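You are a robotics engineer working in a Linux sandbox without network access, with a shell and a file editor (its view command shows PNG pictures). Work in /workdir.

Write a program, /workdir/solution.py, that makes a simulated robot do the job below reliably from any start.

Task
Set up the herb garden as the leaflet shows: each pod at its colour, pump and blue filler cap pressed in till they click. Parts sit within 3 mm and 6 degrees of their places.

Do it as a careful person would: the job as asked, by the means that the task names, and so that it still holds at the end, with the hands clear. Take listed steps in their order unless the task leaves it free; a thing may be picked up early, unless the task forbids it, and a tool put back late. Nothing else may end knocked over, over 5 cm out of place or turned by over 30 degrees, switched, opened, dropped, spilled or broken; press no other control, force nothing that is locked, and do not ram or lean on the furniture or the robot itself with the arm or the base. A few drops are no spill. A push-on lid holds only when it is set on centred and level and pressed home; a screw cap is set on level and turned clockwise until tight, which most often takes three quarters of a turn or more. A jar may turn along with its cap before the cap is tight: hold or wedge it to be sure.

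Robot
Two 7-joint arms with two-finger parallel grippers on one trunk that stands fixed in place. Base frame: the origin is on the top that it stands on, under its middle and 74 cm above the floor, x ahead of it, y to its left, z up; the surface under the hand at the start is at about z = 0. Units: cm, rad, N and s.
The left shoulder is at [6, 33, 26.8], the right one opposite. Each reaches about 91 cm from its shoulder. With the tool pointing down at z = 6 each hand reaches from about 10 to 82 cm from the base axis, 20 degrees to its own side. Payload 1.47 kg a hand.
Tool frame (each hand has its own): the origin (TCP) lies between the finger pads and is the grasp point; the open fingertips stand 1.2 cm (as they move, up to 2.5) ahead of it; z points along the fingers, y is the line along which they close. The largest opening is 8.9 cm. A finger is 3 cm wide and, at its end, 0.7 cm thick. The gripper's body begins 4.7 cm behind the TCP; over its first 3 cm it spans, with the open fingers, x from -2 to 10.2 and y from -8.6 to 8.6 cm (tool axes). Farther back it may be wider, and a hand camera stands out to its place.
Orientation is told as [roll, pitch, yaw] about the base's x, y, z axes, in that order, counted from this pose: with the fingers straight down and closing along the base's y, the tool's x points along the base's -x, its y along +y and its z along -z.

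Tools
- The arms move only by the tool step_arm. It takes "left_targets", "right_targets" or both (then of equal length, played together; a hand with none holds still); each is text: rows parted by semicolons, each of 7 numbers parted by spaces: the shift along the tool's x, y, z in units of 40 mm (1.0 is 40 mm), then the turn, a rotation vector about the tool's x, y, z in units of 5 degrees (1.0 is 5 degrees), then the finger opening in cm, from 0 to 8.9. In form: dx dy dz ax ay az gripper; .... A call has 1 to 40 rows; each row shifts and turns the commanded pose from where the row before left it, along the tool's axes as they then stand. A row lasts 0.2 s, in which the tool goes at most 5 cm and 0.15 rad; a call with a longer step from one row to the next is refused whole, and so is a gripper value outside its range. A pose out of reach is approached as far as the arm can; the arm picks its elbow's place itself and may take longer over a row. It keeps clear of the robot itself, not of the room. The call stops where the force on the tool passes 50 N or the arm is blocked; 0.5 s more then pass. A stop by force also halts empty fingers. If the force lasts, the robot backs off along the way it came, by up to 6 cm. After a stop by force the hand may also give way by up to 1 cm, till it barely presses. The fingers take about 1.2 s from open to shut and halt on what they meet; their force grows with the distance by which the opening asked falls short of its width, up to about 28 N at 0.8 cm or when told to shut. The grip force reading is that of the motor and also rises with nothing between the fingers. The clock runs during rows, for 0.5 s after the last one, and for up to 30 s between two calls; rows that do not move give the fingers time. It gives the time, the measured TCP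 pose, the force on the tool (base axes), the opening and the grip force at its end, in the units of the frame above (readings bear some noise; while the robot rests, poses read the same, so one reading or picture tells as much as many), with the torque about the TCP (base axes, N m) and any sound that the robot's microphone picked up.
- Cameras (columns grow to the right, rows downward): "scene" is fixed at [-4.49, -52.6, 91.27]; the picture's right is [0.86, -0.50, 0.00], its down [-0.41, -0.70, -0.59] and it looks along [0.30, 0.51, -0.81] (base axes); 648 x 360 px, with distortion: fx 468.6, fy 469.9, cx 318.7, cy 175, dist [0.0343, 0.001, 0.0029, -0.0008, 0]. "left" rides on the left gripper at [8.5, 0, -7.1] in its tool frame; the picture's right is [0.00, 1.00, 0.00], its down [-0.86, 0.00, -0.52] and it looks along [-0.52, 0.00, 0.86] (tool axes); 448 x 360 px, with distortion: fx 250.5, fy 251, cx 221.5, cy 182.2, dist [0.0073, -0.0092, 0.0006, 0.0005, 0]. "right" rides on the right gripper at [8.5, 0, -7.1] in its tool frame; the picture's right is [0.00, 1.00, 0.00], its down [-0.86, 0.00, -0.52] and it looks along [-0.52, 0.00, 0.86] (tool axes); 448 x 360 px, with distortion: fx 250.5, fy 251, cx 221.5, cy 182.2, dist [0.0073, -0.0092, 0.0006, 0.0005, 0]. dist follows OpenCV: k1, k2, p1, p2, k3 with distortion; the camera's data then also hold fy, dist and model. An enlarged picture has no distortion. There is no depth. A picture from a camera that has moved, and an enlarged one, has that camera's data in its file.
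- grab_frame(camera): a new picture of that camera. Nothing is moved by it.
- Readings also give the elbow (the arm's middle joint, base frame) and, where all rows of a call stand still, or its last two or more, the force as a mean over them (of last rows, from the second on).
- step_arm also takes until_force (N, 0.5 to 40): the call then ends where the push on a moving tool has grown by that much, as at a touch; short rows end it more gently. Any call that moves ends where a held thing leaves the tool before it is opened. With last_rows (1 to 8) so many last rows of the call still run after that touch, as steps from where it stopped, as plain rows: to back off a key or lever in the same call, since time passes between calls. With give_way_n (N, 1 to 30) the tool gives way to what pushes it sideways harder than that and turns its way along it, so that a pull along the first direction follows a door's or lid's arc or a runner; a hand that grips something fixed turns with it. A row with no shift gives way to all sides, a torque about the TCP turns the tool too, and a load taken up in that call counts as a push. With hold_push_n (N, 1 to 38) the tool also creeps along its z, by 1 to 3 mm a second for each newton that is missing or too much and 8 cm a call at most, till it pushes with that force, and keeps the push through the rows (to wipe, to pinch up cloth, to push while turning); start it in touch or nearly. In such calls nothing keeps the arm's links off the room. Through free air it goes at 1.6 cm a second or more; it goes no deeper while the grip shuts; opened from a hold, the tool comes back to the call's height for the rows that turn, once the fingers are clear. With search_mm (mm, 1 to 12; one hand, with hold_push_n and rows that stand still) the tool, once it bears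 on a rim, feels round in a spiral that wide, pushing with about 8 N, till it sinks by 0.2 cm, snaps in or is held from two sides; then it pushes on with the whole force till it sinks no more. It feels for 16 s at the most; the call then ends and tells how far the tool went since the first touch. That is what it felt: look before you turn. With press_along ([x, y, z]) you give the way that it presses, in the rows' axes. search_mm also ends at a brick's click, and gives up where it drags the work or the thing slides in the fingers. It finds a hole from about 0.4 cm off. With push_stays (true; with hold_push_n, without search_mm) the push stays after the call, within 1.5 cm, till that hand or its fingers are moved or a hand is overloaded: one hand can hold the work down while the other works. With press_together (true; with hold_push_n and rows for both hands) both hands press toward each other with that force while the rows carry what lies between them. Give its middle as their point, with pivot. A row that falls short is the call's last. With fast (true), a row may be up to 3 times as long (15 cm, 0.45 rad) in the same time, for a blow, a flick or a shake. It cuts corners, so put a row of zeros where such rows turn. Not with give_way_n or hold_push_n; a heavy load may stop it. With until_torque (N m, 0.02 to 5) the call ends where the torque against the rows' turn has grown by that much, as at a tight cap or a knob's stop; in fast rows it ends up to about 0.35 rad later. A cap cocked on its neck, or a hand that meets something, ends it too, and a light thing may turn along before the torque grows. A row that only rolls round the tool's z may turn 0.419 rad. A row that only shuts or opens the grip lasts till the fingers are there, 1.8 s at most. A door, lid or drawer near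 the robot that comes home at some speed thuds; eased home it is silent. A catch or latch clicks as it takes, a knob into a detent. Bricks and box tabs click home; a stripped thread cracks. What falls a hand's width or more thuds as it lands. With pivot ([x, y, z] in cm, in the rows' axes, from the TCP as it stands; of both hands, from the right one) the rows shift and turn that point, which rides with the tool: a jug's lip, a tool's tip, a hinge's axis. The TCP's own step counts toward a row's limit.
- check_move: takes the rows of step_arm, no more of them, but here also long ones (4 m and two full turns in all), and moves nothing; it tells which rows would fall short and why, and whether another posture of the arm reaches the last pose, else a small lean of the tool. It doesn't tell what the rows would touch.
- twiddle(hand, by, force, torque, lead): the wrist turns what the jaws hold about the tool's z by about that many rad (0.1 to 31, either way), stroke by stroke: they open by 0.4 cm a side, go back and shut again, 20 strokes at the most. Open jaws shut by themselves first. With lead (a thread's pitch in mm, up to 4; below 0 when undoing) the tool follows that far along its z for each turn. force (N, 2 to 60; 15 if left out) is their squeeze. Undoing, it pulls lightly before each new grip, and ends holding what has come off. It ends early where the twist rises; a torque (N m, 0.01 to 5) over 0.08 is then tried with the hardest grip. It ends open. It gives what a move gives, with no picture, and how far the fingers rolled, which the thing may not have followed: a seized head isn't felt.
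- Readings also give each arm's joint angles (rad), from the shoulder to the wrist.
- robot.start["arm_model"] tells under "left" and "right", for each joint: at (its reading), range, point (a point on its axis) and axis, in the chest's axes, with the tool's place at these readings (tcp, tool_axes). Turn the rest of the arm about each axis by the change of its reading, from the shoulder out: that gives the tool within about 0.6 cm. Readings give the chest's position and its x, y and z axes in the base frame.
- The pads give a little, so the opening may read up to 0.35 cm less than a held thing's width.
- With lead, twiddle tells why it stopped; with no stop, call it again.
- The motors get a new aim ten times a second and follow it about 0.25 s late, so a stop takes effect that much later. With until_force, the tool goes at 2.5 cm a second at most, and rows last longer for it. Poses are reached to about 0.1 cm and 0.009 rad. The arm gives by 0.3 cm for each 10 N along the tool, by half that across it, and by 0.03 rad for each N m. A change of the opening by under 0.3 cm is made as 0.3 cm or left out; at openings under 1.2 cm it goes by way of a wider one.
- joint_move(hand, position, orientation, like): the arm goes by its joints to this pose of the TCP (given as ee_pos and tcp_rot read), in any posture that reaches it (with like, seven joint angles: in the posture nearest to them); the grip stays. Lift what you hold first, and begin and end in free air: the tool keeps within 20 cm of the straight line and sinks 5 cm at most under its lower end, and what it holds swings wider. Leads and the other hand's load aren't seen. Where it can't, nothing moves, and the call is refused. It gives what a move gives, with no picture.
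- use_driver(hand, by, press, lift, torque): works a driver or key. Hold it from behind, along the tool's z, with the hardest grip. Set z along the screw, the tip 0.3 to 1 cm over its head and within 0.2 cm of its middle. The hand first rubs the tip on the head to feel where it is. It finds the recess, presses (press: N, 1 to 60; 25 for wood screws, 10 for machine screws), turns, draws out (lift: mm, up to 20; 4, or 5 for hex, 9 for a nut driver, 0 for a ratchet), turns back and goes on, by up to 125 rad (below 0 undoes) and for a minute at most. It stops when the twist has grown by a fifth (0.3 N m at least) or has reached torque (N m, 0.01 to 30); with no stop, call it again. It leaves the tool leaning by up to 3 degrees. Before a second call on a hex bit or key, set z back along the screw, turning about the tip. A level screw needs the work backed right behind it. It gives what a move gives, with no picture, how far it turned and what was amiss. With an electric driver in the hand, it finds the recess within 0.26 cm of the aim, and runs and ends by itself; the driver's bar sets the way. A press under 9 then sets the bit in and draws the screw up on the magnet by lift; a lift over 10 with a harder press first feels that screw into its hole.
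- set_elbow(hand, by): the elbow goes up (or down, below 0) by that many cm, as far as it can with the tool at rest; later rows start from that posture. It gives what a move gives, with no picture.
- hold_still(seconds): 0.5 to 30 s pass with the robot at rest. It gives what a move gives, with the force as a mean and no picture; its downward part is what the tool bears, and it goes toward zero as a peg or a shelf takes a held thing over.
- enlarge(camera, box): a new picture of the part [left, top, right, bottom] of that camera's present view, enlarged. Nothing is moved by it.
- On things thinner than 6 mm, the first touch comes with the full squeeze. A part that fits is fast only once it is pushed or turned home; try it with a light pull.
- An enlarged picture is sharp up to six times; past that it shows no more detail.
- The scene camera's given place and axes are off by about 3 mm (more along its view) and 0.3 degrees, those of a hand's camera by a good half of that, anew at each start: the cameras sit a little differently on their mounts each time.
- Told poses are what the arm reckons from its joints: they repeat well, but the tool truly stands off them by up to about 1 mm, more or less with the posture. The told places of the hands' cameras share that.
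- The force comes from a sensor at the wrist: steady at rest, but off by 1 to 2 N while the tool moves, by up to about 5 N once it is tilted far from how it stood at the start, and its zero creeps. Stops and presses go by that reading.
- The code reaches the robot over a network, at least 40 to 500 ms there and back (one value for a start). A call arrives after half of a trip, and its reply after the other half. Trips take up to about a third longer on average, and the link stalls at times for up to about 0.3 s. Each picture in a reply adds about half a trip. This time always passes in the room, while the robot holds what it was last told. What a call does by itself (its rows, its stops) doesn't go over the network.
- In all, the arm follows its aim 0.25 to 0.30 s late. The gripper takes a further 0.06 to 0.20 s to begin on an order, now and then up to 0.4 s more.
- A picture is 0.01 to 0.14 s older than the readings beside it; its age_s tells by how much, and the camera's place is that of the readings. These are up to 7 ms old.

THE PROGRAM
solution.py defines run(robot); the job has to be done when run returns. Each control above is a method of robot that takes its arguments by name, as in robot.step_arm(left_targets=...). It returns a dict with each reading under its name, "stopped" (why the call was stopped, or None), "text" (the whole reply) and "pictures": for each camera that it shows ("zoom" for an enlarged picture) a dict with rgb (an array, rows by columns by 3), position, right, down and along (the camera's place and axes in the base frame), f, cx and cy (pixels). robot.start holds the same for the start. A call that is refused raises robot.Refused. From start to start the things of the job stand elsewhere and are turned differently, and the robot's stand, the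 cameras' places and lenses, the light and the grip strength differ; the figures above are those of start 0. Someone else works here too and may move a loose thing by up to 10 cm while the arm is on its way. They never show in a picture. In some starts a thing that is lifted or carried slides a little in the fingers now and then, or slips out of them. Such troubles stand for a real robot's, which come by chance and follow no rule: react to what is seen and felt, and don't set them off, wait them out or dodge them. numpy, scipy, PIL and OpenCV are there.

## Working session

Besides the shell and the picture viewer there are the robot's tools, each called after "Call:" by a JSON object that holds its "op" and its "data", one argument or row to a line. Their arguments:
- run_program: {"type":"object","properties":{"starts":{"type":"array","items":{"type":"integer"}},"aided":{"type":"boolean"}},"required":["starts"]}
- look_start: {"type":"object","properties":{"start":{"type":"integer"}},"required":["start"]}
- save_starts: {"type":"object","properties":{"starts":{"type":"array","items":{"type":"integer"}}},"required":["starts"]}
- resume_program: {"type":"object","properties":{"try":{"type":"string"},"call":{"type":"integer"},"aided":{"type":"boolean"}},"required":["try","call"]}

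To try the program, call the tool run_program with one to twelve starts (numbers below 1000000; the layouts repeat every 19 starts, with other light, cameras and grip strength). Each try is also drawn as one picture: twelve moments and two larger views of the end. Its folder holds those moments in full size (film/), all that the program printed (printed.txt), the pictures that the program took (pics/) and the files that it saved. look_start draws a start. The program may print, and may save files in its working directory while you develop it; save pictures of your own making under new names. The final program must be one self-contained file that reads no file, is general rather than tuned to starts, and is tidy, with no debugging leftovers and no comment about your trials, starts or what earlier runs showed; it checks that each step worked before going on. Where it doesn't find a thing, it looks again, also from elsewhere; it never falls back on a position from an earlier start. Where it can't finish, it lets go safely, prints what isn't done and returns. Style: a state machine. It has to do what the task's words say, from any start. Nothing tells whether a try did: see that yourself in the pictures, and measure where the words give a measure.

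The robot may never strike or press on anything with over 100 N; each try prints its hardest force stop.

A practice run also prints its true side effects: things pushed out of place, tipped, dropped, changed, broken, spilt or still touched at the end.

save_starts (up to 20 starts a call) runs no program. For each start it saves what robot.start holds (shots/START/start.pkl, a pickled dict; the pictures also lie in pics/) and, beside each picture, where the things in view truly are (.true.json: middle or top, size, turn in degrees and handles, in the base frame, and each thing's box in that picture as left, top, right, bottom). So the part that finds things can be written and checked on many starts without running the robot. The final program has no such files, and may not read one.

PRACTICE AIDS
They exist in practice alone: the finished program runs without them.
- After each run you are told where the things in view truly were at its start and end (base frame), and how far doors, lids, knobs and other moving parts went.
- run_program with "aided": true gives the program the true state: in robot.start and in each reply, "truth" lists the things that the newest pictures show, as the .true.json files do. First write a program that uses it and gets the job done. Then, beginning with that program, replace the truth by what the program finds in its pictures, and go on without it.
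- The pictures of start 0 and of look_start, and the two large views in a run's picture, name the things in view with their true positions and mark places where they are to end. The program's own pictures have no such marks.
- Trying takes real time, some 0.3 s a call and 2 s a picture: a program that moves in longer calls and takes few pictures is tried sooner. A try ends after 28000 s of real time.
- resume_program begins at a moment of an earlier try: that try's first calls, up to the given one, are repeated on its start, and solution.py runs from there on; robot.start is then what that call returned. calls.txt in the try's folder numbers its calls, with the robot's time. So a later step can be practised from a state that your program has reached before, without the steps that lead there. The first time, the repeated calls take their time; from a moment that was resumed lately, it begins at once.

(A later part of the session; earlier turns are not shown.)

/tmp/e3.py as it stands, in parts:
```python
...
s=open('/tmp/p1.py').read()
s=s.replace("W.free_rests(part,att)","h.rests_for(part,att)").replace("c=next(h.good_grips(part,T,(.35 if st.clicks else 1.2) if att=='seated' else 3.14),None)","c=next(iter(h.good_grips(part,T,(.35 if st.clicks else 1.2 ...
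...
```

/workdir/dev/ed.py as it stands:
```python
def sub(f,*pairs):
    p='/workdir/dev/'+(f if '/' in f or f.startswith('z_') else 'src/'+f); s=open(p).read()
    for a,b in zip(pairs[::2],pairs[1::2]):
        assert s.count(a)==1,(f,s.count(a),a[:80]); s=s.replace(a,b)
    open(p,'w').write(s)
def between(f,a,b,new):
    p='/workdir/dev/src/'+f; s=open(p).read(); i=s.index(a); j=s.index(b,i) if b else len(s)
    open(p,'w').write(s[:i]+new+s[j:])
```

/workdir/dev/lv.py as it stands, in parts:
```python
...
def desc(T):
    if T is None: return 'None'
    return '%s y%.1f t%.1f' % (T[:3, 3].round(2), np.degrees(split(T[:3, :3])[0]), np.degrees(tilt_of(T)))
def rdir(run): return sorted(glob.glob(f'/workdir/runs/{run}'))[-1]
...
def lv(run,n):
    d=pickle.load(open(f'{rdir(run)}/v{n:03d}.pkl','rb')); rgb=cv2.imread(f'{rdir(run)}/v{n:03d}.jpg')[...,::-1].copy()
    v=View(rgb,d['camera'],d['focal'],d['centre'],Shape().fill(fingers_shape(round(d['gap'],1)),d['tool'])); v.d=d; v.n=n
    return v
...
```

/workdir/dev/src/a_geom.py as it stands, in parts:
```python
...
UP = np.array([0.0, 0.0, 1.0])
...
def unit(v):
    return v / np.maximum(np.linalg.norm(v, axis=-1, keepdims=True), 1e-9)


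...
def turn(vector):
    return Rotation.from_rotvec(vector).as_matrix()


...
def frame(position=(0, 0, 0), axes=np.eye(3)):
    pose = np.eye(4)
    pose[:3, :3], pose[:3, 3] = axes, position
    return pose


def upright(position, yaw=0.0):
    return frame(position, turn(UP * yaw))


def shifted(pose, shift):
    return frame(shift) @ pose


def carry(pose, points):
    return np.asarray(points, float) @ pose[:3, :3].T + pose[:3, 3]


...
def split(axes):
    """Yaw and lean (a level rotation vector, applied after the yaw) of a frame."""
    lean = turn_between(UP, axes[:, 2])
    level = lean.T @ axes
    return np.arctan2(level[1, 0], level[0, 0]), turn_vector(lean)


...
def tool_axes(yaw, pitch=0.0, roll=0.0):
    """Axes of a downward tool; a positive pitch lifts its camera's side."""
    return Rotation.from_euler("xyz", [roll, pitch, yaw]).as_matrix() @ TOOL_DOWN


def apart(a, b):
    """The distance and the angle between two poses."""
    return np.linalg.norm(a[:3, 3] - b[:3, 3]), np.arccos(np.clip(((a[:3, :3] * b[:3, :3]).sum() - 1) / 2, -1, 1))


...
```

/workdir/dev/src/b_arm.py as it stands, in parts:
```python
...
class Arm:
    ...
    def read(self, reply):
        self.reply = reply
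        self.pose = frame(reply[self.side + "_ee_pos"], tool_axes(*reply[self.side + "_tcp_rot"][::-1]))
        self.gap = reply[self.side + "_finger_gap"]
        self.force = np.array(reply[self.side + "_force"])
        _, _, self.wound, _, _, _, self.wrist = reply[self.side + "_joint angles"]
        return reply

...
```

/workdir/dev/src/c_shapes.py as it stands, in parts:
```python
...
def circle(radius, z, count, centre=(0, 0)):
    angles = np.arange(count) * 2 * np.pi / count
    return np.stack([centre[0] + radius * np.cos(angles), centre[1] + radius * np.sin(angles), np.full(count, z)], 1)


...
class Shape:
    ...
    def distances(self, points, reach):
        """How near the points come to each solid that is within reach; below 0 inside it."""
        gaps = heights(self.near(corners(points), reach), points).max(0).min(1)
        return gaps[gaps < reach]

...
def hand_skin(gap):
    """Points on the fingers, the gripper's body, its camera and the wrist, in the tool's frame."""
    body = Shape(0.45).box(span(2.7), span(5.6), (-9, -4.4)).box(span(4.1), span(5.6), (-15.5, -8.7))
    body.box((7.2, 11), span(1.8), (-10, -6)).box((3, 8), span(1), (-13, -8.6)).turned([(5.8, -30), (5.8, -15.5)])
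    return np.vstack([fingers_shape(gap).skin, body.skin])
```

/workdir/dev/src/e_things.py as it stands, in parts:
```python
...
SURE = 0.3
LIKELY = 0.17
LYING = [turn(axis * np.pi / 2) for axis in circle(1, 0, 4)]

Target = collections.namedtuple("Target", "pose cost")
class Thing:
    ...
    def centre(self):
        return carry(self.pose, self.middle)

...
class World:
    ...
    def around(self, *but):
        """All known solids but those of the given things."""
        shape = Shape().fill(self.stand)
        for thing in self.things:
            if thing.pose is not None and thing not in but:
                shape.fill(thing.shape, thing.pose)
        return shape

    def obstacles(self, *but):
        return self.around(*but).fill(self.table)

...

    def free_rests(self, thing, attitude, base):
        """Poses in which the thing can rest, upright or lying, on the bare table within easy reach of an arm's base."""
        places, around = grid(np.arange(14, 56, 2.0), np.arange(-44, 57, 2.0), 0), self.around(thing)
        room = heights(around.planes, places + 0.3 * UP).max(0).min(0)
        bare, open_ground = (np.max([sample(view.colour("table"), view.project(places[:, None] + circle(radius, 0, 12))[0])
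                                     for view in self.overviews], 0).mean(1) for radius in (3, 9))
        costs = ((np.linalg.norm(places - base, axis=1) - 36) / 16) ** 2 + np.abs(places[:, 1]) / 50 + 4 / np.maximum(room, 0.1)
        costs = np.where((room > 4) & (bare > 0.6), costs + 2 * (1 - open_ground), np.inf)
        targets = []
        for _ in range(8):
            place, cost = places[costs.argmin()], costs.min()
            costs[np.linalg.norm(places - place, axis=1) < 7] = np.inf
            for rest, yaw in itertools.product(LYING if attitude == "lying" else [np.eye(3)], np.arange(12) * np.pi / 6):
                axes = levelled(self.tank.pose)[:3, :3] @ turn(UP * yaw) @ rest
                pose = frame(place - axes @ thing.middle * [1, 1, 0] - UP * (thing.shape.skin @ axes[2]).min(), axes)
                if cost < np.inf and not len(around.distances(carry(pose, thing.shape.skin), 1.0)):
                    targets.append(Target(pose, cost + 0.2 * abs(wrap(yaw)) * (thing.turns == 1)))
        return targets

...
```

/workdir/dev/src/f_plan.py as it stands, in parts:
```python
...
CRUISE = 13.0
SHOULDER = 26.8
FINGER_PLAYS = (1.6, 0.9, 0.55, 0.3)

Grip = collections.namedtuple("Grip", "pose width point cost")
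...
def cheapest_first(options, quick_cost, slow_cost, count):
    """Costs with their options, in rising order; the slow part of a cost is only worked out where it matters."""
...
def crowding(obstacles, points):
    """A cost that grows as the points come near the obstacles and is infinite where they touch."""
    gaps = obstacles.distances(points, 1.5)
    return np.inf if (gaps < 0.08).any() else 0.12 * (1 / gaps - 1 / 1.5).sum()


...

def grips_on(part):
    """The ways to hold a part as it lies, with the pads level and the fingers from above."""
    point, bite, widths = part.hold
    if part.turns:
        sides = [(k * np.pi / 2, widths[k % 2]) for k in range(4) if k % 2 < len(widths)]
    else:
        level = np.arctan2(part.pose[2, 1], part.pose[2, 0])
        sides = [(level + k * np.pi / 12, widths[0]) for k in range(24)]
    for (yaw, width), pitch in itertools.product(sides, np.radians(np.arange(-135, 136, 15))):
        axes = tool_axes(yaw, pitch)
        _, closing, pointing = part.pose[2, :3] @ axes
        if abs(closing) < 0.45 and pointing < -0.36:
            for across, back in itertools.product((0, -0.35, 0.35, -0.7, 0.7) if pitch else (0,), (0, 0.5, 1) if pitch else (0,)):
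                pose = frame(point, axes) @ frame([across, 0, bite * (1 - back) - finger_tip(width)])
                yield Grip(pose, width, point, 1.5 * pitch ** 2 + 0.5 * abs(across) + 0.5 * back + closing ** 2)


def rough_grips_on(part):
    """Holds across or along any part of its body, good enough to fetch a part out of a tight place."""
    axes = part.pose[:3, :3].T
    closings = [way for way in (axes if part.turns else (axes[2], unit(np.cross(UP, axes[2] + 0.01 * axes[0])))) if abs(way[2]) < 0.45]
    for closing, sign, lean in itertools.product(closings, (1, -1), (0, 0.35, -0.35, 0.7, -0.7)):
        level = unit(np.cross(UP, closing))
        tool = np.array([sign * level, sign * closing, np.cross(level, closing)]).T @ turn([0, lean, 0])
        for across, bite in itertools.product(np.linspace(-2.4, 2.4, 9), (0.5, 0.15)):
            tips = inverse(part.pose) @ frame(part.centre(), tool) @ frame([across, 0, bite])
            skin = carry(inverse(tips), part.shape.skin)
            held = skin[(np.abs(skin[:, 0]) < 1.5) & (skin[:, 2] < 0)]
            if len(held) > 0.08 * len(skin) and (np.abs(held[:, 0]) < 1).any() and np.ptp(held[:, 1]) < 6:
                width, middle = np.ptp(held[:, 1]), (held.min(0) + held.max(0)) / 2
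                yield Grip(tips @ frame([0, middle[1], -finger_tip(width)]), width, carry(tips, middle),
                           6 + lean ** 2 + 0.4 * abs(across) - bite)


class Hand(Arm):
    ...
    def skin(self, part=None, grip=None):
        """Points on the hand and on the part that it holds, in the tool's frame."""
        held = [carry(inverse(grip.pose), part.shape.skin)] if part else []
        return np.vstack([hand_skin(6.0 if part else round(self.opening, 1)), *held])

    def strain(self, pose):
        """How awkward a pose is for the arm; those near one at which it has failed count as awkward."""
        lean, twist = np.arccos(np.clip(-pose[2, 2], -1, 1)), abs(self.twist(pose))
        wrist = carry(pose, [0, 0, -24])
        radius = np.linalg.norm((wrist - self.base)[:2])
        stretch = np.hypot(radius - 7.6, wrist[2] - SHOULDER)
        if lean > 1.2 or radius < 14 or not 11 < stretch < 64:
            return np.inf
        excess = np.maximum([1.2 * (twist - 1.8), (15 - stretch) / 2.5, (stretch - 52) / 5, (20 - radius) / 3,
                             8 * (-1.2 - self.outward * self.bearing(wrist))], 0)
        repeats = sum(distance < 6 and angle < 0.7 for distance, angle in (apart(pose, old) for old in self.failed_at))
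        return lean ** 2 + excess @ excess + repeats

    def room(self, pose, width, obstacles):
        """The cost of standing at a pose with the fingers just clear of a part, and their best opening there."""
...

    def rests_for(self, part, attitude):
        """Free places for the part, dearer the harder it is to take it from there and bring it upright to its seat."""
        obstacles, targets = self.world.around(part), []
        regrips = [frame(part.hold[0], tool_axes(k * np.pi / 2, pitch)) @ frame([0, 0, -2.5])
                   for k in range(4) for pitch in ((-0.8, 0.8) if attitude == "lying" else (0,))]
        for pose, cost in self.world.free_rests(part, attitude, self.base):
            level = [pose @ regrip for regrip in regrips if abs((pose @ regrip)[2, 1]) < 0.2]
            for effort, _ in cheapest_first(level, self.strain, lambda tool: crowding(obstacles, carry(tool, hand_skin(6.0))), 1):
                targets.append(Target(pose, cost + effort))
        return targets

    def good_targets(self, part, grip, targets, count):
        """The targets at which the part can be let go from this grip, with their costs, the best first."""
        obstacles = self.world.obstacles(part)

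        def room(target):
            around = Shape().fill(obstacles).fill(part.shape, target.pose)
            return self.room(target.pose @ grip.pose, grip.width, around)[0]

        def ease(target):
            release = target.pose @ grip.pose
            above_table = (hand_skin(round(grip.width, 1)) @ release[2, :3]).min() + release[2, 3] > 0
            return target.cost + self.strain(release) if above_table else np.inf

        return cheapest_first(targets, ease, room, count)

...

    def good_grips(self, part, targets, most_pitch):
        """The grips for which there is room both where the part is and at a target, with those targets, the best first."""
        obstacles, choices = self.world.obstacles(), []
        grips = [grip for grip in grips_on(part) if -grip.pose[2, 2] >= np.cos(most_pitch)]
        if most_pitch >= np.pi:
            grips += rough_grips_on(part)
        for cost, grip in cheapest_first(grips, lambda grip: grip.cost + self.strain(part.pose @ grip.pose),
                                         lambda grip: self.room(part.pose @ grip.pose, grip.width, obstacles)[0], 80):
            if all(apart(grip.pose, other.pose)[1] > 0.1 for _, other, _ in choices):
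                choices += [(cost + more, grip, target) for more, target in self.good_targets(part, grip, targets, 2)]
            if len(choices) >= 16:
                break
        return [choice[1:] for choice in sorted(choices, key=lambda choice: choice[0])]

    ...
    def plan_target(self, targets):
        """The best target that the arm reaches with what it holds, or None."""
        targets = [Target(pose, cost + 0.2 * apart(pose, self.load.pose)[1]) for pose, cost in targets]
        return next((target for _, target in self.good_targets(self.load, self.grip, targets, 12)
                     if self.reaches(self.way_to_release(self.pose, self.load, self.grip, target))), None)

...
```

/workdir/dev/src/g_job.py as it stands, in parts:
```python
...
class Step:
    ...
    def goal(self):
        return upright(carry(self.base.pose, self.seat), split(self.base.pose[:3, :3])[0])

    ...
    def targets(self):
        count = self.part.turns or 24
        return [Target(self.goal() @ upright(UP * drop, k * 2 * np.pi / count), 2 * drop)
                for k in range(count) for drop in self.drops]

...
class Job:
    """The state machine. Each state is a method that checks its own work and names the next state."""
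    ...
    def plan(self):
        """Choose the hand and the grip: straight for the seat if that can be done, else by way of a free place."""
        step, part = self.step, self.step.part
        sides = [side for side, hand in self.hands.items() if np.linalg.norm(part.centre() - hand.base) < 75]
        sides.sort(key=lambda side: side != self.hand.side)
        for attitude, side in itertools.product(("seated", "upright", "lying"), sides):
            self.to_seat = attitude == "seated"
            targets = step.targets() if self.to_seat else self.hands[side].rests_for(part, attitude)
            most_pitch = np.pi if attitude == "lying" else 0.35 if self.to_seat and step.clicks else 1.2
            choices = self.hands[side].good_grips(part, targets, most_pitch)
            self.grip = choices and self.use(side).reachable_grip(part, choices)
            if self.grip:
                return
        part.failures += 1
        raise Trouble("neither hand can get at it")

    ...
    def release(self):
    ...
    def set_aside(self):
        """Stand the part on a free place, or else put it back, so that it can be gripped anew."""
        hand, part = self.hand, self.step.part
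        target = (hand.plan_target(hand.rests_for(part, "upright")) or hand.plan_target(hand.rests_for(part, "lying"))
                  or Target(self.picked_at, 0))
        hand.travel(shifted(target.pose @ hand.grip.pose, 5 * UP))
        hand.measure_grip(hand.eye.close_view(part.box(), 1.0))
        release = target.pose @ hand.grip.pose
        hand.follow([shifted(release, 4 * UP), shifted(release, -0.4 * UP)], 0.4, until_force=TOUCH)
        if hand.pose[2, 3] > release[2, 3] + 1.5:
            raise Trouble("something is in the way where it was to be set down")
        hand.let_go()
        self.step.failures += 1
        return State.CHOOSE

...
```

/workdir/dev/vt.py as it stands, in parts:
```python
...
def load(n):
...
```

```bash
cd /workdir/dev; cat > jb.py <<'E'
exec(open('/workdir/dev/lv.py').read())
import os
class R:
    Refused=KeyError
def jobs(run): return sorted(glob.glob(rdir(run)+'/job_*.pkl'),key=lambda f:int(f.split('_')[-1][:-4]))
_OV={}
def loadjob(path):
    d=pickle.load(open(path,'rb')); r=R(); r.start=d['start']
    for p in r.start['pictures'].values(): p['rgb']=np.zeros(p['rgb'],np.uint8)
    J=Job(r)
    for t,a in zip(J.world.things+J.steps,d['things']+d['steps']): t.__dict__.update(a)
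    for folder,n in d['overviews']:
        key=(os.path.basename(folder or os.path.dirname(path)),n)
        if key not in _OV:
            if len(_OV)>8: _OV.clear()
            _OV[key]=lv(*key)
        J.world.overviews.append(_OV[key])
    J.step=next((s for s in J.steps if not s.done),None)
    if J.step: J.step.part=min((p for p in J.step.parts if not p.placed),key=lambda p:p.failures)
    return J
def chain(J):
    st=J.step; part=st.part; out=[]
    for rep in range(5):
        first='left' if part.centre()[1]>0 else 'right'; c=None
        sides=sorted([s for s,h in J.hands.items() if np.linalg.norm(part.centre()-h.base)<75],key=lambda s:s!=first)
        for att,side in itertools.product(('seated','upright','lying'),sides):
            h=J.hands[side]; T=st.targets() if att=='seated' else h.rests_for(part,att)
            c=next(iter(h.good_grips(part,T,np.pi if att=='lying' else .35 if att=='seated' and st.clicks else 1.2)),None)
            if c: break
        if not c: return out+['NONE']
        g,t=c; out.append('%s%s p%.0f%s'%(side[0],att[:2],np.degrees(np.arccos(-np.clip(g.pose[2,2],-1,1))),' R%.1f'%g.width if not isinstance(g.point,tuple) else ''))
        if att=='seated': return out
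        part.pose=t.pose
    return out+['LOOP']
E
cat > /tmp/p2.py <<'E'
exec(open('/workdir/dev/jb.py').read())
rng=np.random.default_rng(int(sys.argv[1]))
if sys.argv[1]=='0': J=loadjob(jobs('021_start44')[-2]); t0=time.time(); print(chain(J),time.time()-t0)
files=sum((jobs(r) for r in ('021_start43','021_start50','018_start2','018_start23','018_start26')),[]); stat=collections.Counter()
for k in range(int(sys.argv[2])):
    while True:
        f=files[rng.integers(len(files))]; J=loadjob(f)
        if J.step and J.step.part.pose is not None and J.step.part.name.split()[-1] in sys.argv[3:]: break
    p=J.step.part; W=J.world; around=W.around(p); a,b=p.centre(),J.step.goal()[:3,3]
    while True:
        xy=a+rng.uniform()*(b-a)+rng.normal(0,4,3); rests=p.falls+[r for r in p.rests if abs(r[2,2])<.01] or p.rests; axes=turn(UP*rng.uniform(0,7))@rests[rng.integers(len(rests))]
        pose=frame([*xy[:2],0]-axes@p.middle*[1,1,0]-UP*(p.shape.skin@axes[2]).min(),axes)
        for z in (0,.6,.8,7.6,None):
            if z is not None and not len(around.distances(carry(shifted(pose,UP*(z+.03)),p.shape.skin),0)): break
        if z is not None and (z==0 or len(around.distances(np.array([[*xy[:2],z-.1]]),0))): break
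    p.pose=shifted(pose,UP*z); d=desc(p.pose); t0=time.time(); P=p.pose; c=chain(J); stat[p.name.split()[-1],c[-1] in('NONE','LOOP')]+=1
    if c[-1] in('NONE','LOOP') or len(c)>3: print(f.split('runs/')[1],p.name,d,c,'%.0fs'%(time.time()-t0),flush=True); pickle.dump((f,P),open('/tmp/case_%s_%d.pkl'%(sys.argv[1],k),'wb'))
print(stat)
E
export OMP_NUM_THREADS=1; (timeout 560 python /tmp/p2.py 0 40 cone pod > /tmp/o1 2>&1 &  timeout 560 python /tmp/p2.py 1 40 dome cap pump post > /tmp/o2 2>&1; wait); cat /tmp/o1 /tmp/o2
```

```text
['rly p90 R4.4', 'lse p30'] 10.63335657119751
018_start26/job_239.pkl cone [ 36.35 -27.11   5.2 ] y-85.0 t180.0 ['NONE'] 10s
021_start43/job_173.pkl red pod [37.6  -6.9   1.67] y-30.2 t72.0 ['NONE'] 16s
018_start2/job_269.pkl cone [29.37 -6.45  4.4 ] y-143.8 t180.0 ['NONE'] 5s
018_start2/job_171.pkl yellow pod [22.07  8.55  4.9 ] y11.4 t180.0 ['NONE'] 12s
021_start43/job_265.pkl cone [40.94 -7.8   5.  ] y-19.8 t180.0 ['NONE'] 13s
018_start26/job_263.pkl cone [ 35.17 -13.13   5.  ] y-155.2 t180.0 ['NONE'] 12s
018_start23/job_138.pkl purple pod [36.86 10.38  1.67] y-34.2 t72.0 ['NONE'] 12s
021_start43/job_265.pkl cone [ 39.74 -12.19   5.  ] y32.4 t180.0 ['NONE'] 14s
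021_start43/job_102.pkl green pod [ 34.42 -11.73   1.67] y79.1 t72.0 ['NONE'] 12s
018_start2/job_291.pkl cone [13.79  0.32  4.4 ] y-167.0 t180.0 ['NONE'] 11s
018_start23/job_278.pkl cone [ 26.58 -10.83   4.4 ] y34.8 t180.0 ['NONE'] 11s
018_start23/job_254.pkl cone [34.   -5.53  5.  ] y-74.6 t180.0 ['NONE'] 14s
018_start26/job_169.pkl purple pod [ 36.78 -10.88   4.9 ] y171.1 t180.0 ['NONE'] 13s
018_start26/job_239.pkl cone [ 34.38 -18.34   4.4 ] y-125.2 t180.0 ['NONE'] 12s
018_start26/job_284.pkl cone [40.55 -2.44  1.41] y-153.4 t85.0 ['NONE'] 15s
018_start26/job_306.pkl cone [ 36.51 -11.71   1.41] y57.4 t85.0 ['NONE'] 12s
Counter({('pod', False): 16, ('cone', True): 11, ('cone', False): 8, ('pod', True): 5})
021_start50/job_418.pkl cap [23.36 -2.93  1.92] y33.3 t180.0 ['NONE'] 13s
018_start2/job_409.pkl cap [ 23.74 -34.44   2.72] y-144.6 t180.0 ['NONE'] 7s
021_start43/job_382.pkl cap [ 30.5  -42.48   2.72] y-5.2 t180.0 ['NONE'] 4s
021_start43/job_382.pkl cap [ 23.55 -39.99   2.72] y26.3 t180.0 ['NONE'] 4s
018_start26/job_329.pkl dome [ 20.14 -19.24   3.  ] y140.1 t180.0 ['NONE'] 4s
018_start23/job_409.pkl cap [ 24.64 -31.35   2.72] y-72.4 t180.0 ['NONE'] 6s
021_start50/job_396.pkl cap [ 30.83 -21.67   2.72] y18.9 t180.0 ['NONE'] 10s
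021_start50/job_346.pkl dome [ 24.61 -17.62   3.8 ] y-39.5 t180.0 ['NONE'] 5s
018_start26/job_497.pkl post [34.59  9.22  0.9 ] y-31.2 t90.0 ['NONE'] 6s
018_start23/job_353.pkl dome [ 20.34 -16.6    3.8 ] y133.9 t180.0 ['NONE'] 4s
021_start50/job_396.pkl cap [ 25.64 -47.49   1.92] y-175.2 t180.0 ['NONE'] 2s
018_start26/job_399.pkl dome [ 39.4  -13.7    2.57] y-160.1 t90.0 ['NONE'] 16s
Counter({('pump', False): 12, ('dome', False): 9, ('cap', True): 7, ('post', False): 4, ('dome', True): 4, ('cap', False): 3, ('post', True): 1})
```

```bash
cd /workdir/dev; cat > /tmp/p3.py <<'E'
exec(open('/workdir/dev/jb.py').read())
for c in sorted(glob.glob('/tmp/case_1_*.pkl')):
    f,P=pickle.load(open(c,'rb'))
    if sys.argv[1] not in f: continue
    J=loadjob(f); p=J.step.part; p.pose=P; h=J.hands['right']; T=h.rests_for(p,'lying'); ob=J.world.obstacles(); print(p.name,desc(P),len(T))
    G=list(rough_grips_on(p)); print(len(G))
    ok=[g for g in G if h.strain(P@g.pose)<np.inf and h.room(P@g.pose,g.width,ob)[0]<np.inf]; print('room',len(ok))
    print(collections.Counter((round(np.degrees(np.arccos(-np.clip(g.pose[2,2],-1,1)))),len(list(h.good_targets(p,g,T,1)))) for g in ok))
E
OMP_NUM_THREADS=1 python /tmp/p3.py 021_start50/job_346;OMP_NUM_THREADS=1 python /tmp/p3.py 021_start50/job_396
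```

```text
dome [ 24.61 -17.62   3.8 ] y-39.5 t180.0 184
180
room 98
Counter({(160, 0): 56, (180, 0): 28, (140, 0): 14})
cap [ 30.83 -21.67   2.72] y18.9 t180.0 172
172
room 6
Counter({(160, 0): 4, (140, 0): 2})
cap [ 25.64 -47.49   1.92] y-175.2 t180.0 172
172
room 90
Counter({(160, 0): 42, (180, 0): 36, (140, 0): 12})
```

```bash
cd /workdir/dev; python - <<'E'
exec(open('ed.py').read())
sub('f_plan.py','(0, 0.35, -0.35, 0.7, -0.7)):','np.radians(np.arange(-60, 61, 15))):',
'''    axes = part.pose[:3, :3].T
    closings = [way for way in (axes if part.turns else (axes[2], unit(np.cross(UP, axes[2] + 0.01 * axes[0])))) if abs(way[2]) < 0.45]
    for closing, sign, lean in itertools.product(closings,''','''    ways = part.pose[:3, :3].T
    if not part.turns:
        ways = circle(1, 0, 12)[:6] @ ways if abs(ways[2, 2]) > 0.9 else np.array([ways[2], unit(np.cross(UP, ways[2]))])
    for closing, sign, lean in itertools.product(ways[np.abs(ways[:, 2]) < 0.45],''')
s=open('/tmp/p2.py').read()
s=s.replace("        if z is not None and (z==0","        if z==.6 and W.deck.placed: continue\n        if z is not None and (z==0")
open('/tmp/p2.py','w').write(s)
E
rm /tmp/case_*; export OMP_NUM_THREADS=1; (timeout 560 python /tmp/p2.py 0 32 cone pod > /tmp/o1 2>&1 &  timeout 560 python /tmp/p2.py 1 40 dome cap pump post > /tmp/o2 2>&1; wait); cat /tmp/o1 /tmp/o2
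```

```text
['rly p90 R4.4', 'lse p30'] 12.302502870559692
018_start26/job_239.pkl cone [ 36.35 -27.11   5.2 ] y-85.0 t180.0 ['NONE'] 18s
018_start26/job_263.pkl cone [ 34.82 -22.31   5.2 ] y67.0 t180.0 ['NONE'] 6s
018_start2/job_291.pkl cone [16.15  2.34 12.  ] y34.8 t180.0 ['NONE'] 4s
018_start23/job_278.pkl cone [ 30.81 -30.43   5.2 ] y171.9 t180.0 ['NONE'] 5s
018_start2/job_123.pkl green pod [36.86 -6.1   4.3 ] y-28.7 t180.0 ['NONE'] 5s
021_start50/job_245.pkl cone [25.63  0.08  4.4 ] y-58.0 t180.0 ['NONE'] 6s
021_start50/job_153.pkl yellow pod [ 40.52 -13.87   4.3 ] y-66.1 t180.0 ['NONE'] 8s
018_start26/job_284.pkl cone [ 29.43 -16.84   4.4 ] y79.9 t180.0 ['NONE'] 9s
Counter({('pod', False): 15, ('cone', False): 9, ('cone', True): 6, ('pod', True): 2})
021_start50/job_418.pkl cap [23.36 -2.93  1.92] y33.3 t180.0 ['NONE'] 7s
018_start2/job_409.pkl cap [ 23.74 -34.44   2.72] y-144.6 t180.0 ['NONE'] 7s
021_start43/job_382.pkl cap [ 30.5  -42.48   2.72] y-5.2 t180.0 ['NONE'] 3s
018_start2/job_386.pkl dome [18.97 -8.63  3.  ] y-146.1 t180.0 ['NONE'] 5s
018_start23/job_409.pkl cap [ 24.64 -31.35   2.72] y-72.4 t180.0 ['NONE'] 5s
021_start50/job_396.pkl cap [ 30.83 -21.67   2.72] y18.9 t180.0 ['NONE'] 20s
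021_start50/job_346.pkl dome [ 24.63 -13.97   3.  ] y174.2 t180.0 ['NONE'] 7s
018_start26/job_497.pkl post [34.59  9.22  0.9 ] y-31.2 t90.0 ['NONE'] 6s
018_start23/job_353.pkl dome [ 20.34 -16.6    3.8 ] y133.9 t180.0 ['NONE'] 4s
021_start50/job_396.pkl cap [ 25.64 -47.49   1.92] y-175.2 t180.0 ['NONE'] 2s
018_start26/job_399.pkl dome [ 47.82 -12.5    3.  ] y10.6 t180.0 ['NONE'] 26s
Counter({('pump', False): 12, ('dome', False): 8, ('cap', True): 6, ('post', False): 5, ('cap', False): 4, ('dome', True): 4, ('post', True): 1})
```

```bash
cd /workdir/dev; python - <<'E'
exec(open('ed.py').read())
sub('e_things.py','LYING = [turn(axis * np.pi / 2) for axis in circle(1, 0, 4)]\n','',
'''    def free_rests(self, thing, attitude, base):
        """Poses in which the thing can rest, upright or lying, on the bare table within easy reach of an arm's base."""''',
'''    def free_rests(self, thing, tilt, base):
        """Poses in which the thing can rest at this tilt on the bare table within easy reach of an arm's base."""''',
'''        targets = []
        for _ in range(8):''','''        targets, rests = [], [turn(axis * tilt) for axis in circle(1, 0, 4 if tilt == LYING else 1)]
        for _ in range(8):''',
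'itertools.product(LYING if attitude == "lying" else [np.eye(3)], np','itertools.product(rests, np',
'LIKELY = 0.17\n','LIKELY = 0.17\nUPRIGHT, LYING, INVERTED = 0.0, np.pi / 2, np.pi\n')
between('f_plan.py','    def rests_for(','    def good_targets(','''    def rests_for(self, part, tilt):
        """Free places for the part, dearer the harder it is to take it from there and turn it toward upright."""
        obstacles, targets = self.world.around(part), []
        pitch = {UPRIGHT: 0, LYING: 0.8, INVERTED: 2.6}[tilt]
        regrips = [frame(part.middle if tilt else part.hold[0], tool_axes(k * np.pi / 2, sign * pitch)) @ frame([0, 0, -3])
                   for k in range(4) for sign in (1, -1)]
        for pose, cost in self.world.free_rests(part, tilt, self.base):
            level = [pose @ regrip for regrip in regrips if abs((pose @ regrip)[2, 1]) < 0.2]
            for effort, _ in cheapest_first(level, self.strain, lambda tool: crowding(obstacles, carry(tool, hand_skin(6.0))), 1):
                targets += [Target(shifted(pose, UP * drop), cost + effort + 10 * drop) for drop in (0, 0.7)[:1 + (tilt == LYING)]]
        return targets

''')
sub('g_job.py','''        for attitude, side in itertools.product(("seated", "upright", "lying"), sides):
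            self.to_seat = attitude == "seated"
            targets = step.targets() if self.to_seat else self.hands[side].rests_for(part, attitude)
            most_pitch = np.pi if attitude == "lying" else 0.35 if self.to_seat and step.clicks else 1.2''',
'''        for tilt, side in itertools.product((None, UPRIGHT, LYING, INVERTED), sides):
            self.to_seat = tilt is None
            targets = step.targets() if self.to_seat else self.hands[side].rests_for(part, tilt)
            most_pitch = np.pi if tilt else 0.35 if self.to_seat and step.clicks else 1.2''',
'''        target = (hand.plan_target(hand.rests_for(part, "upright")) or hand.plan_target(hand.rests_for(part, "lying"))
                  or Target(self.picked_at, 0))''','''        targets = (hand.plan_target(hand.rests_for(part, tilt)) for tilt in (UPRIGHT, LYING, INVERTED))
        target = next(filter(None, targets), Target(self.picked_at, 0))''')
s=open('jb.py').read()
s=s.replace("('seated','upright','lying')","('seated','upright','lying','inverted')").replace("h.rests_for(part,att)","h.rests_for(part,dict(upright=UPRIGHT,lying=LYING,inverted=INVERTED)[att])").replace("np.pi if att=='lying'","np.pi if att in('lying','inverted')")
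open('jb.py','w').write(s)
E
sed -i 's/frame(part.middle if tilt else part.hold\[0\], tool_axes(k \* np.pi \/ 2, sign \* pitch)) @ frame(\[0, 0, -3\])/frame(part.middle if tilt == INVERTED else part.hold[0], tool_axes(k * np.pi \/ 2, sign * pitch)) @ frame([0, 0, -3])/' src/f_plan.py
rm /tmp/case_*; export OMP_NUM_THREADS=1; (timeout 570 python /tmp/p2.py 0 32 cone pod > /tmp/o1 2>&1 &  timeout 570 python /tmp/p2.py 1 40 dome cap pump post > /tmp/o2 2>&1; wait); cat /tmp/o1 /tmp/o2
```

```text
['rly p90 R4.4', 'lse p30'] 11.453293085098267
018_start26/job_239.pkl cone [ 36.35 -27.11   5.2 ] y-85.0 t180.0 ['rin p180 R1.9', 'rin p180 R1.9', 'rin p180 R1.9', 'rin p180 R1.9', 'rin p180 R1.9', 'LOOP'] 43s
018_start26/job_263.pkl cone [ 34.82 -22.31   5.2 ] y67.0 t180.0 ['rin p165 R1.9', 'rin p180 R1.9', 'rin p180 R1.9', 'rin p180 R1.9', 'rin p180 R1.9', 'LOOP'] 29s
021_start50/job_153.pkl yellow pod [ 40.52 -13.87   4.3 ] y-66.1 t180.0 ['rin p165 R3.9', 'rin p165 R3.9', 'rin p165 R3.9', 'rin p165 R3.9', 'rin p165 R3.9', 'LOOP'] 36s
018_start26/job_284.pkl cone [ 29.43 -16.84   4.4 ] y79.9 t180.0 ['rin p180 R1.9', 'rin p180 R1.9', 'rin p180 R1.9', 'rin p180 R1.9', 'rin p180 R1.9', 'LOOP'] 33s
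Counter({('pod', False): 16, ('cone', False): 12, ('cone', True): 3, ('pod', True): 1})
021_start50/job_418.pkl cap [23.36 -2.93  1.92] y33.3 t180.0 ['rin p180 R2.8', 'rin p180 R2.8', 'rin p180 R2.8', 'rin p180 R2.8', 'rin p180 R2.8', 'LOOP'] 34s
021_start43/job_382.pkl cap [ 30.5  -42.48   2.72] y-5.2 t180.0 ['rin p180 R2.8', 'rin p180 R2.8', 'rin p180 R2.8', 'rin p180 R2.8', 'rin p180 R2.8', 'LOOP'] 30s
018_start2/job_386.pkl dome [18.97 -8.63  3.  ] y-146.1 t180.0 ['rin p180 R3.9', 'rin p180 R3.9', 'rin p180 R3.9', 'rin p180 R3.9', 'rin p180 R3.9', 'LOOP'] 34s
021_start50/job_396.pkl cap [ 30.83 -21.67   2.72] y18.9 t180.0 ['rin p180 R2.6', 'rin p180 R2.8', 'rin p180 R2.8', 'rin p180 R2.8', 'rin p180 R2.8', 'LOOP'] 51s
021_start50/job_346.pkl dome [ 24.63 -13.97   3.  ] y174.2 t180.0 ['rin p180 R3.9', 'rin p180 R3.9', 'rin p180 R3.9', 'rin p180 R3.9', 'rin p180 R3.9', 'LOOP'] 33s
018_start26/job_497.pkl post [34.59  9.22  0.9 ] y-31.2 t90.0 ['NONE'] 11s
018_start23/job_353.pkl dome [ 20.34 -16.6    3.8 ] y133.9 t180.0 ['rin p180 R3.9', 'rin p180 R3.9', 'rin p180 R3.9', 'rin p180 R3.9', 'rin p180 R3.9', 'LOOP'] 31s
021_start50/job_396.pkl cap [ 25.64 -47.49   1.92] y-175.2 t180.0 ['rin p180 R2.8', 'rin p180 R2.8', 'rin p180 R2.8', 'rin p180 R2.8', 'rin p180 R2.8', 'LOOP'] 29s
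018_start26/job_399.pkl dome [ 47.82 -12.5    3.  ] y10.6 t180.0 ['rin p165 R3.9', 'rin p180 R3.9', 'rin p180 R3.9', 'rin p180 R3.9', 'rin p180 R3.9', 'LOOP'] 53s
Counter({('pump', False): 12, ('dome', False): 8, ('cap', False): 6, ('post', False): 5, ('cap', True): 4, ('dome', True): 4, ('post', True): 1})
```

```bash
cd /workdir/dev; python - <<'E'
exec(open('ed.py').read())
sub('f_plan.py','''            above_table = (hand_skin(round(grip.width, 1)) @ release[2, :3]).min() + release[2, 3] > 0
            return target.cost + self.strain(release) if above_table else np.inf''',
'''            return target.cost + self.strain(release) if above_table(release, grip.width) else np.inf''',
'''def grips_on(part):''','''def above_table(pose, width):
    """Whether a hand at this pose points downward and is clear of the table."""
    return -pose[2, 2] > np.cos(MOST_LEAN) and (hand_skin(round(width, 1)) @ pose[2, :3]).min() + pose[2, 3] > 0


def grips_on(part):''',
'''        grips = [grip for grip in grips_on(part) if -grip.pose[2, 2] >= np.cos(most_pitch)]
        if most_pitch >= np.pi:
            grips += rough_grips_on(part)
''','''        attitudes = {tuple(pose[2].round(2)): pose for pose, _ in targets}.values()
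        grips = [grip for grip in grips if any(above_table(pose @ grip.pose, grip.width) for pose in attitudes)]
''','def good_grips(self, part, targets, most_pitch):','def good_grips(self, part, grips, targets):',
'if lean > 1.2 or','if lean > MOST_LEAN or','pointing < -0.36:','-pointing > np.cos(MOST_LEAN):','SHOULDER = 26.8\n','SHOULDER = 26.8\nMOST_LEAN = 1.2\n')
sub('g_job.py','''            most_pitch = np.pi if tilt else 0.35 if self.to_seat and step.clicks else 1.2
            choices = self.hands[side].good_grips(part, targets, most_pitch)''',
'''            grips = [*grips_on(part), *(rough_grips_on(part) if tilt else ())]
            if self.to_seat and step.clicks:
                grips = [grip for grip in grips if -grip.pose[2, 2] > np.cos(0.35)]
            choices = self.hands[side].good_grips(part, grips, targets)''')
s=open('jb.py').read()
i=s.index("            c=next(iter(h.good_grips"); j=s.index("            if c: break")
s=s[:i]+"""            G=[*grips_on(part),*(rough_grips_on(part) if att in('lying','inverted') else ())]
            if att=='seated' and st.clicks: G=[g for g in G if -g.pose[2,2]>np.cos(.35)]
            c=next(iter(h.good_grips(part,G,T)),None)
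"""+s[j:]
s=s.replace("part.pose=t.pose","part.pose=shifted(t.pose,-UP*carry(t.pose,part.shape.skin)[:,2].min()); out[-1]+='^'*(apart(t.pose,part.pose)[0]>.1)")
open('jb.py','w').write(s)
E
sed -i "s/'^'\*(apart(t.pose,part.pose)\[0\]>.1)/'^'*bool(apart(t.pose,part.pose)[0]>.1)/" jb.py; sed -i 's/len(c)>3/len(c)>2/' /tmp/p2.py
rm /tmp/case_*; export OMP_NUM_THREADS=1; (timeout 570 python /tmp/p2.py 0 32 cone pod > /tmp/o1 2>&1 &  timeout 570 python /tmp/p2.py 1 40 dome cap pump post > /tmp/o2 2>&1; wait); cat /tmp/o1 /tmp/o2 | cut -d' ' -f2-
```

```text
p90 R4.4', 'lse p30'] 9.378907918930054
cone [ 36.35 -27.11   5.2 ] y-85.0 t180.0 ['rin p180 R1.9', 'rly p150 R1.9^', 'rse p30'] 18s
False): 17, ('cone', False): 15})
cap [23.36 -2.93  1.92] y33.3 t180.0 ['rly p150 R2.8^', 'rup p30', 'rse p0'] 9s
cap [ 23.74 -34.44   2.72] y-144.6 t180.0 ['rly p150 R2.8^', 'rup p30', 'rse p0'] 6s
cap [ 30.5  -42.48   2.72] y-5.2 t180.0 ['rly p150 R2.8', 'rup p30', 'rse p0'] 7s
cap [ 23.55 -39.99   2.72] y26.3 t180.0 ['rly p120 R2.8^', 'rup p30', 'rse p0'] 7s
pump [16.74 43.59  1.4 ] y19.8 t90.0 ['lly p90 R5.2', 'lup p30', 'rse p0'] 4s
cap [ 24.64 -31.35   2.72] y-72.4 t180.0 ['rly p120 R2.8^', 'rup p60', 'lse p0'] 8s
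cap [ 30.83 -21.67   2.72] y18.9 t180.0 ['rin p180 R2.6', 'rly p150 R2.8^', 'rup p30', 'rse p0'] 21s
cap [17.82  1.76  1.41] y71.1 t90.0 ['lly p75', 'rup p60', 'lse p0'] 6s
pump [22.49 -4.29  2.  ] y139.4 t90.0 ['rly p90', 'rup p45', 'rse p0'] 4s
pump [30.13 -1.81  2.  ] y40.5 t90.0 ['rly p90 R4.1', 'rup p45', 'rse p0'] 5s
post [34.59  9.22  0.9 ] y-31.2 t90.0 ['NONE'] 7s
pump [29.47  4.59  1.84] y-28.4 t90.0 ['lly p90 R5.2', 'rup p60', 'rse p0'] 4s
cap [ 25.64 -47.49   1.92] y-175.2 t180.0 ['rly p150 R2.8^', 'rup p30', 'rse p0'] 7s
dome [ 47.82 -12.5    3.  ] y10.6 t180.0 ['rin p165 R3.9', 'rly p150 R3.9', 'lse p30'] 24s
False): 12, ('pump', False): 12, ('cap', False): 10, ('post', False): 5, ('post', True): 1})
```

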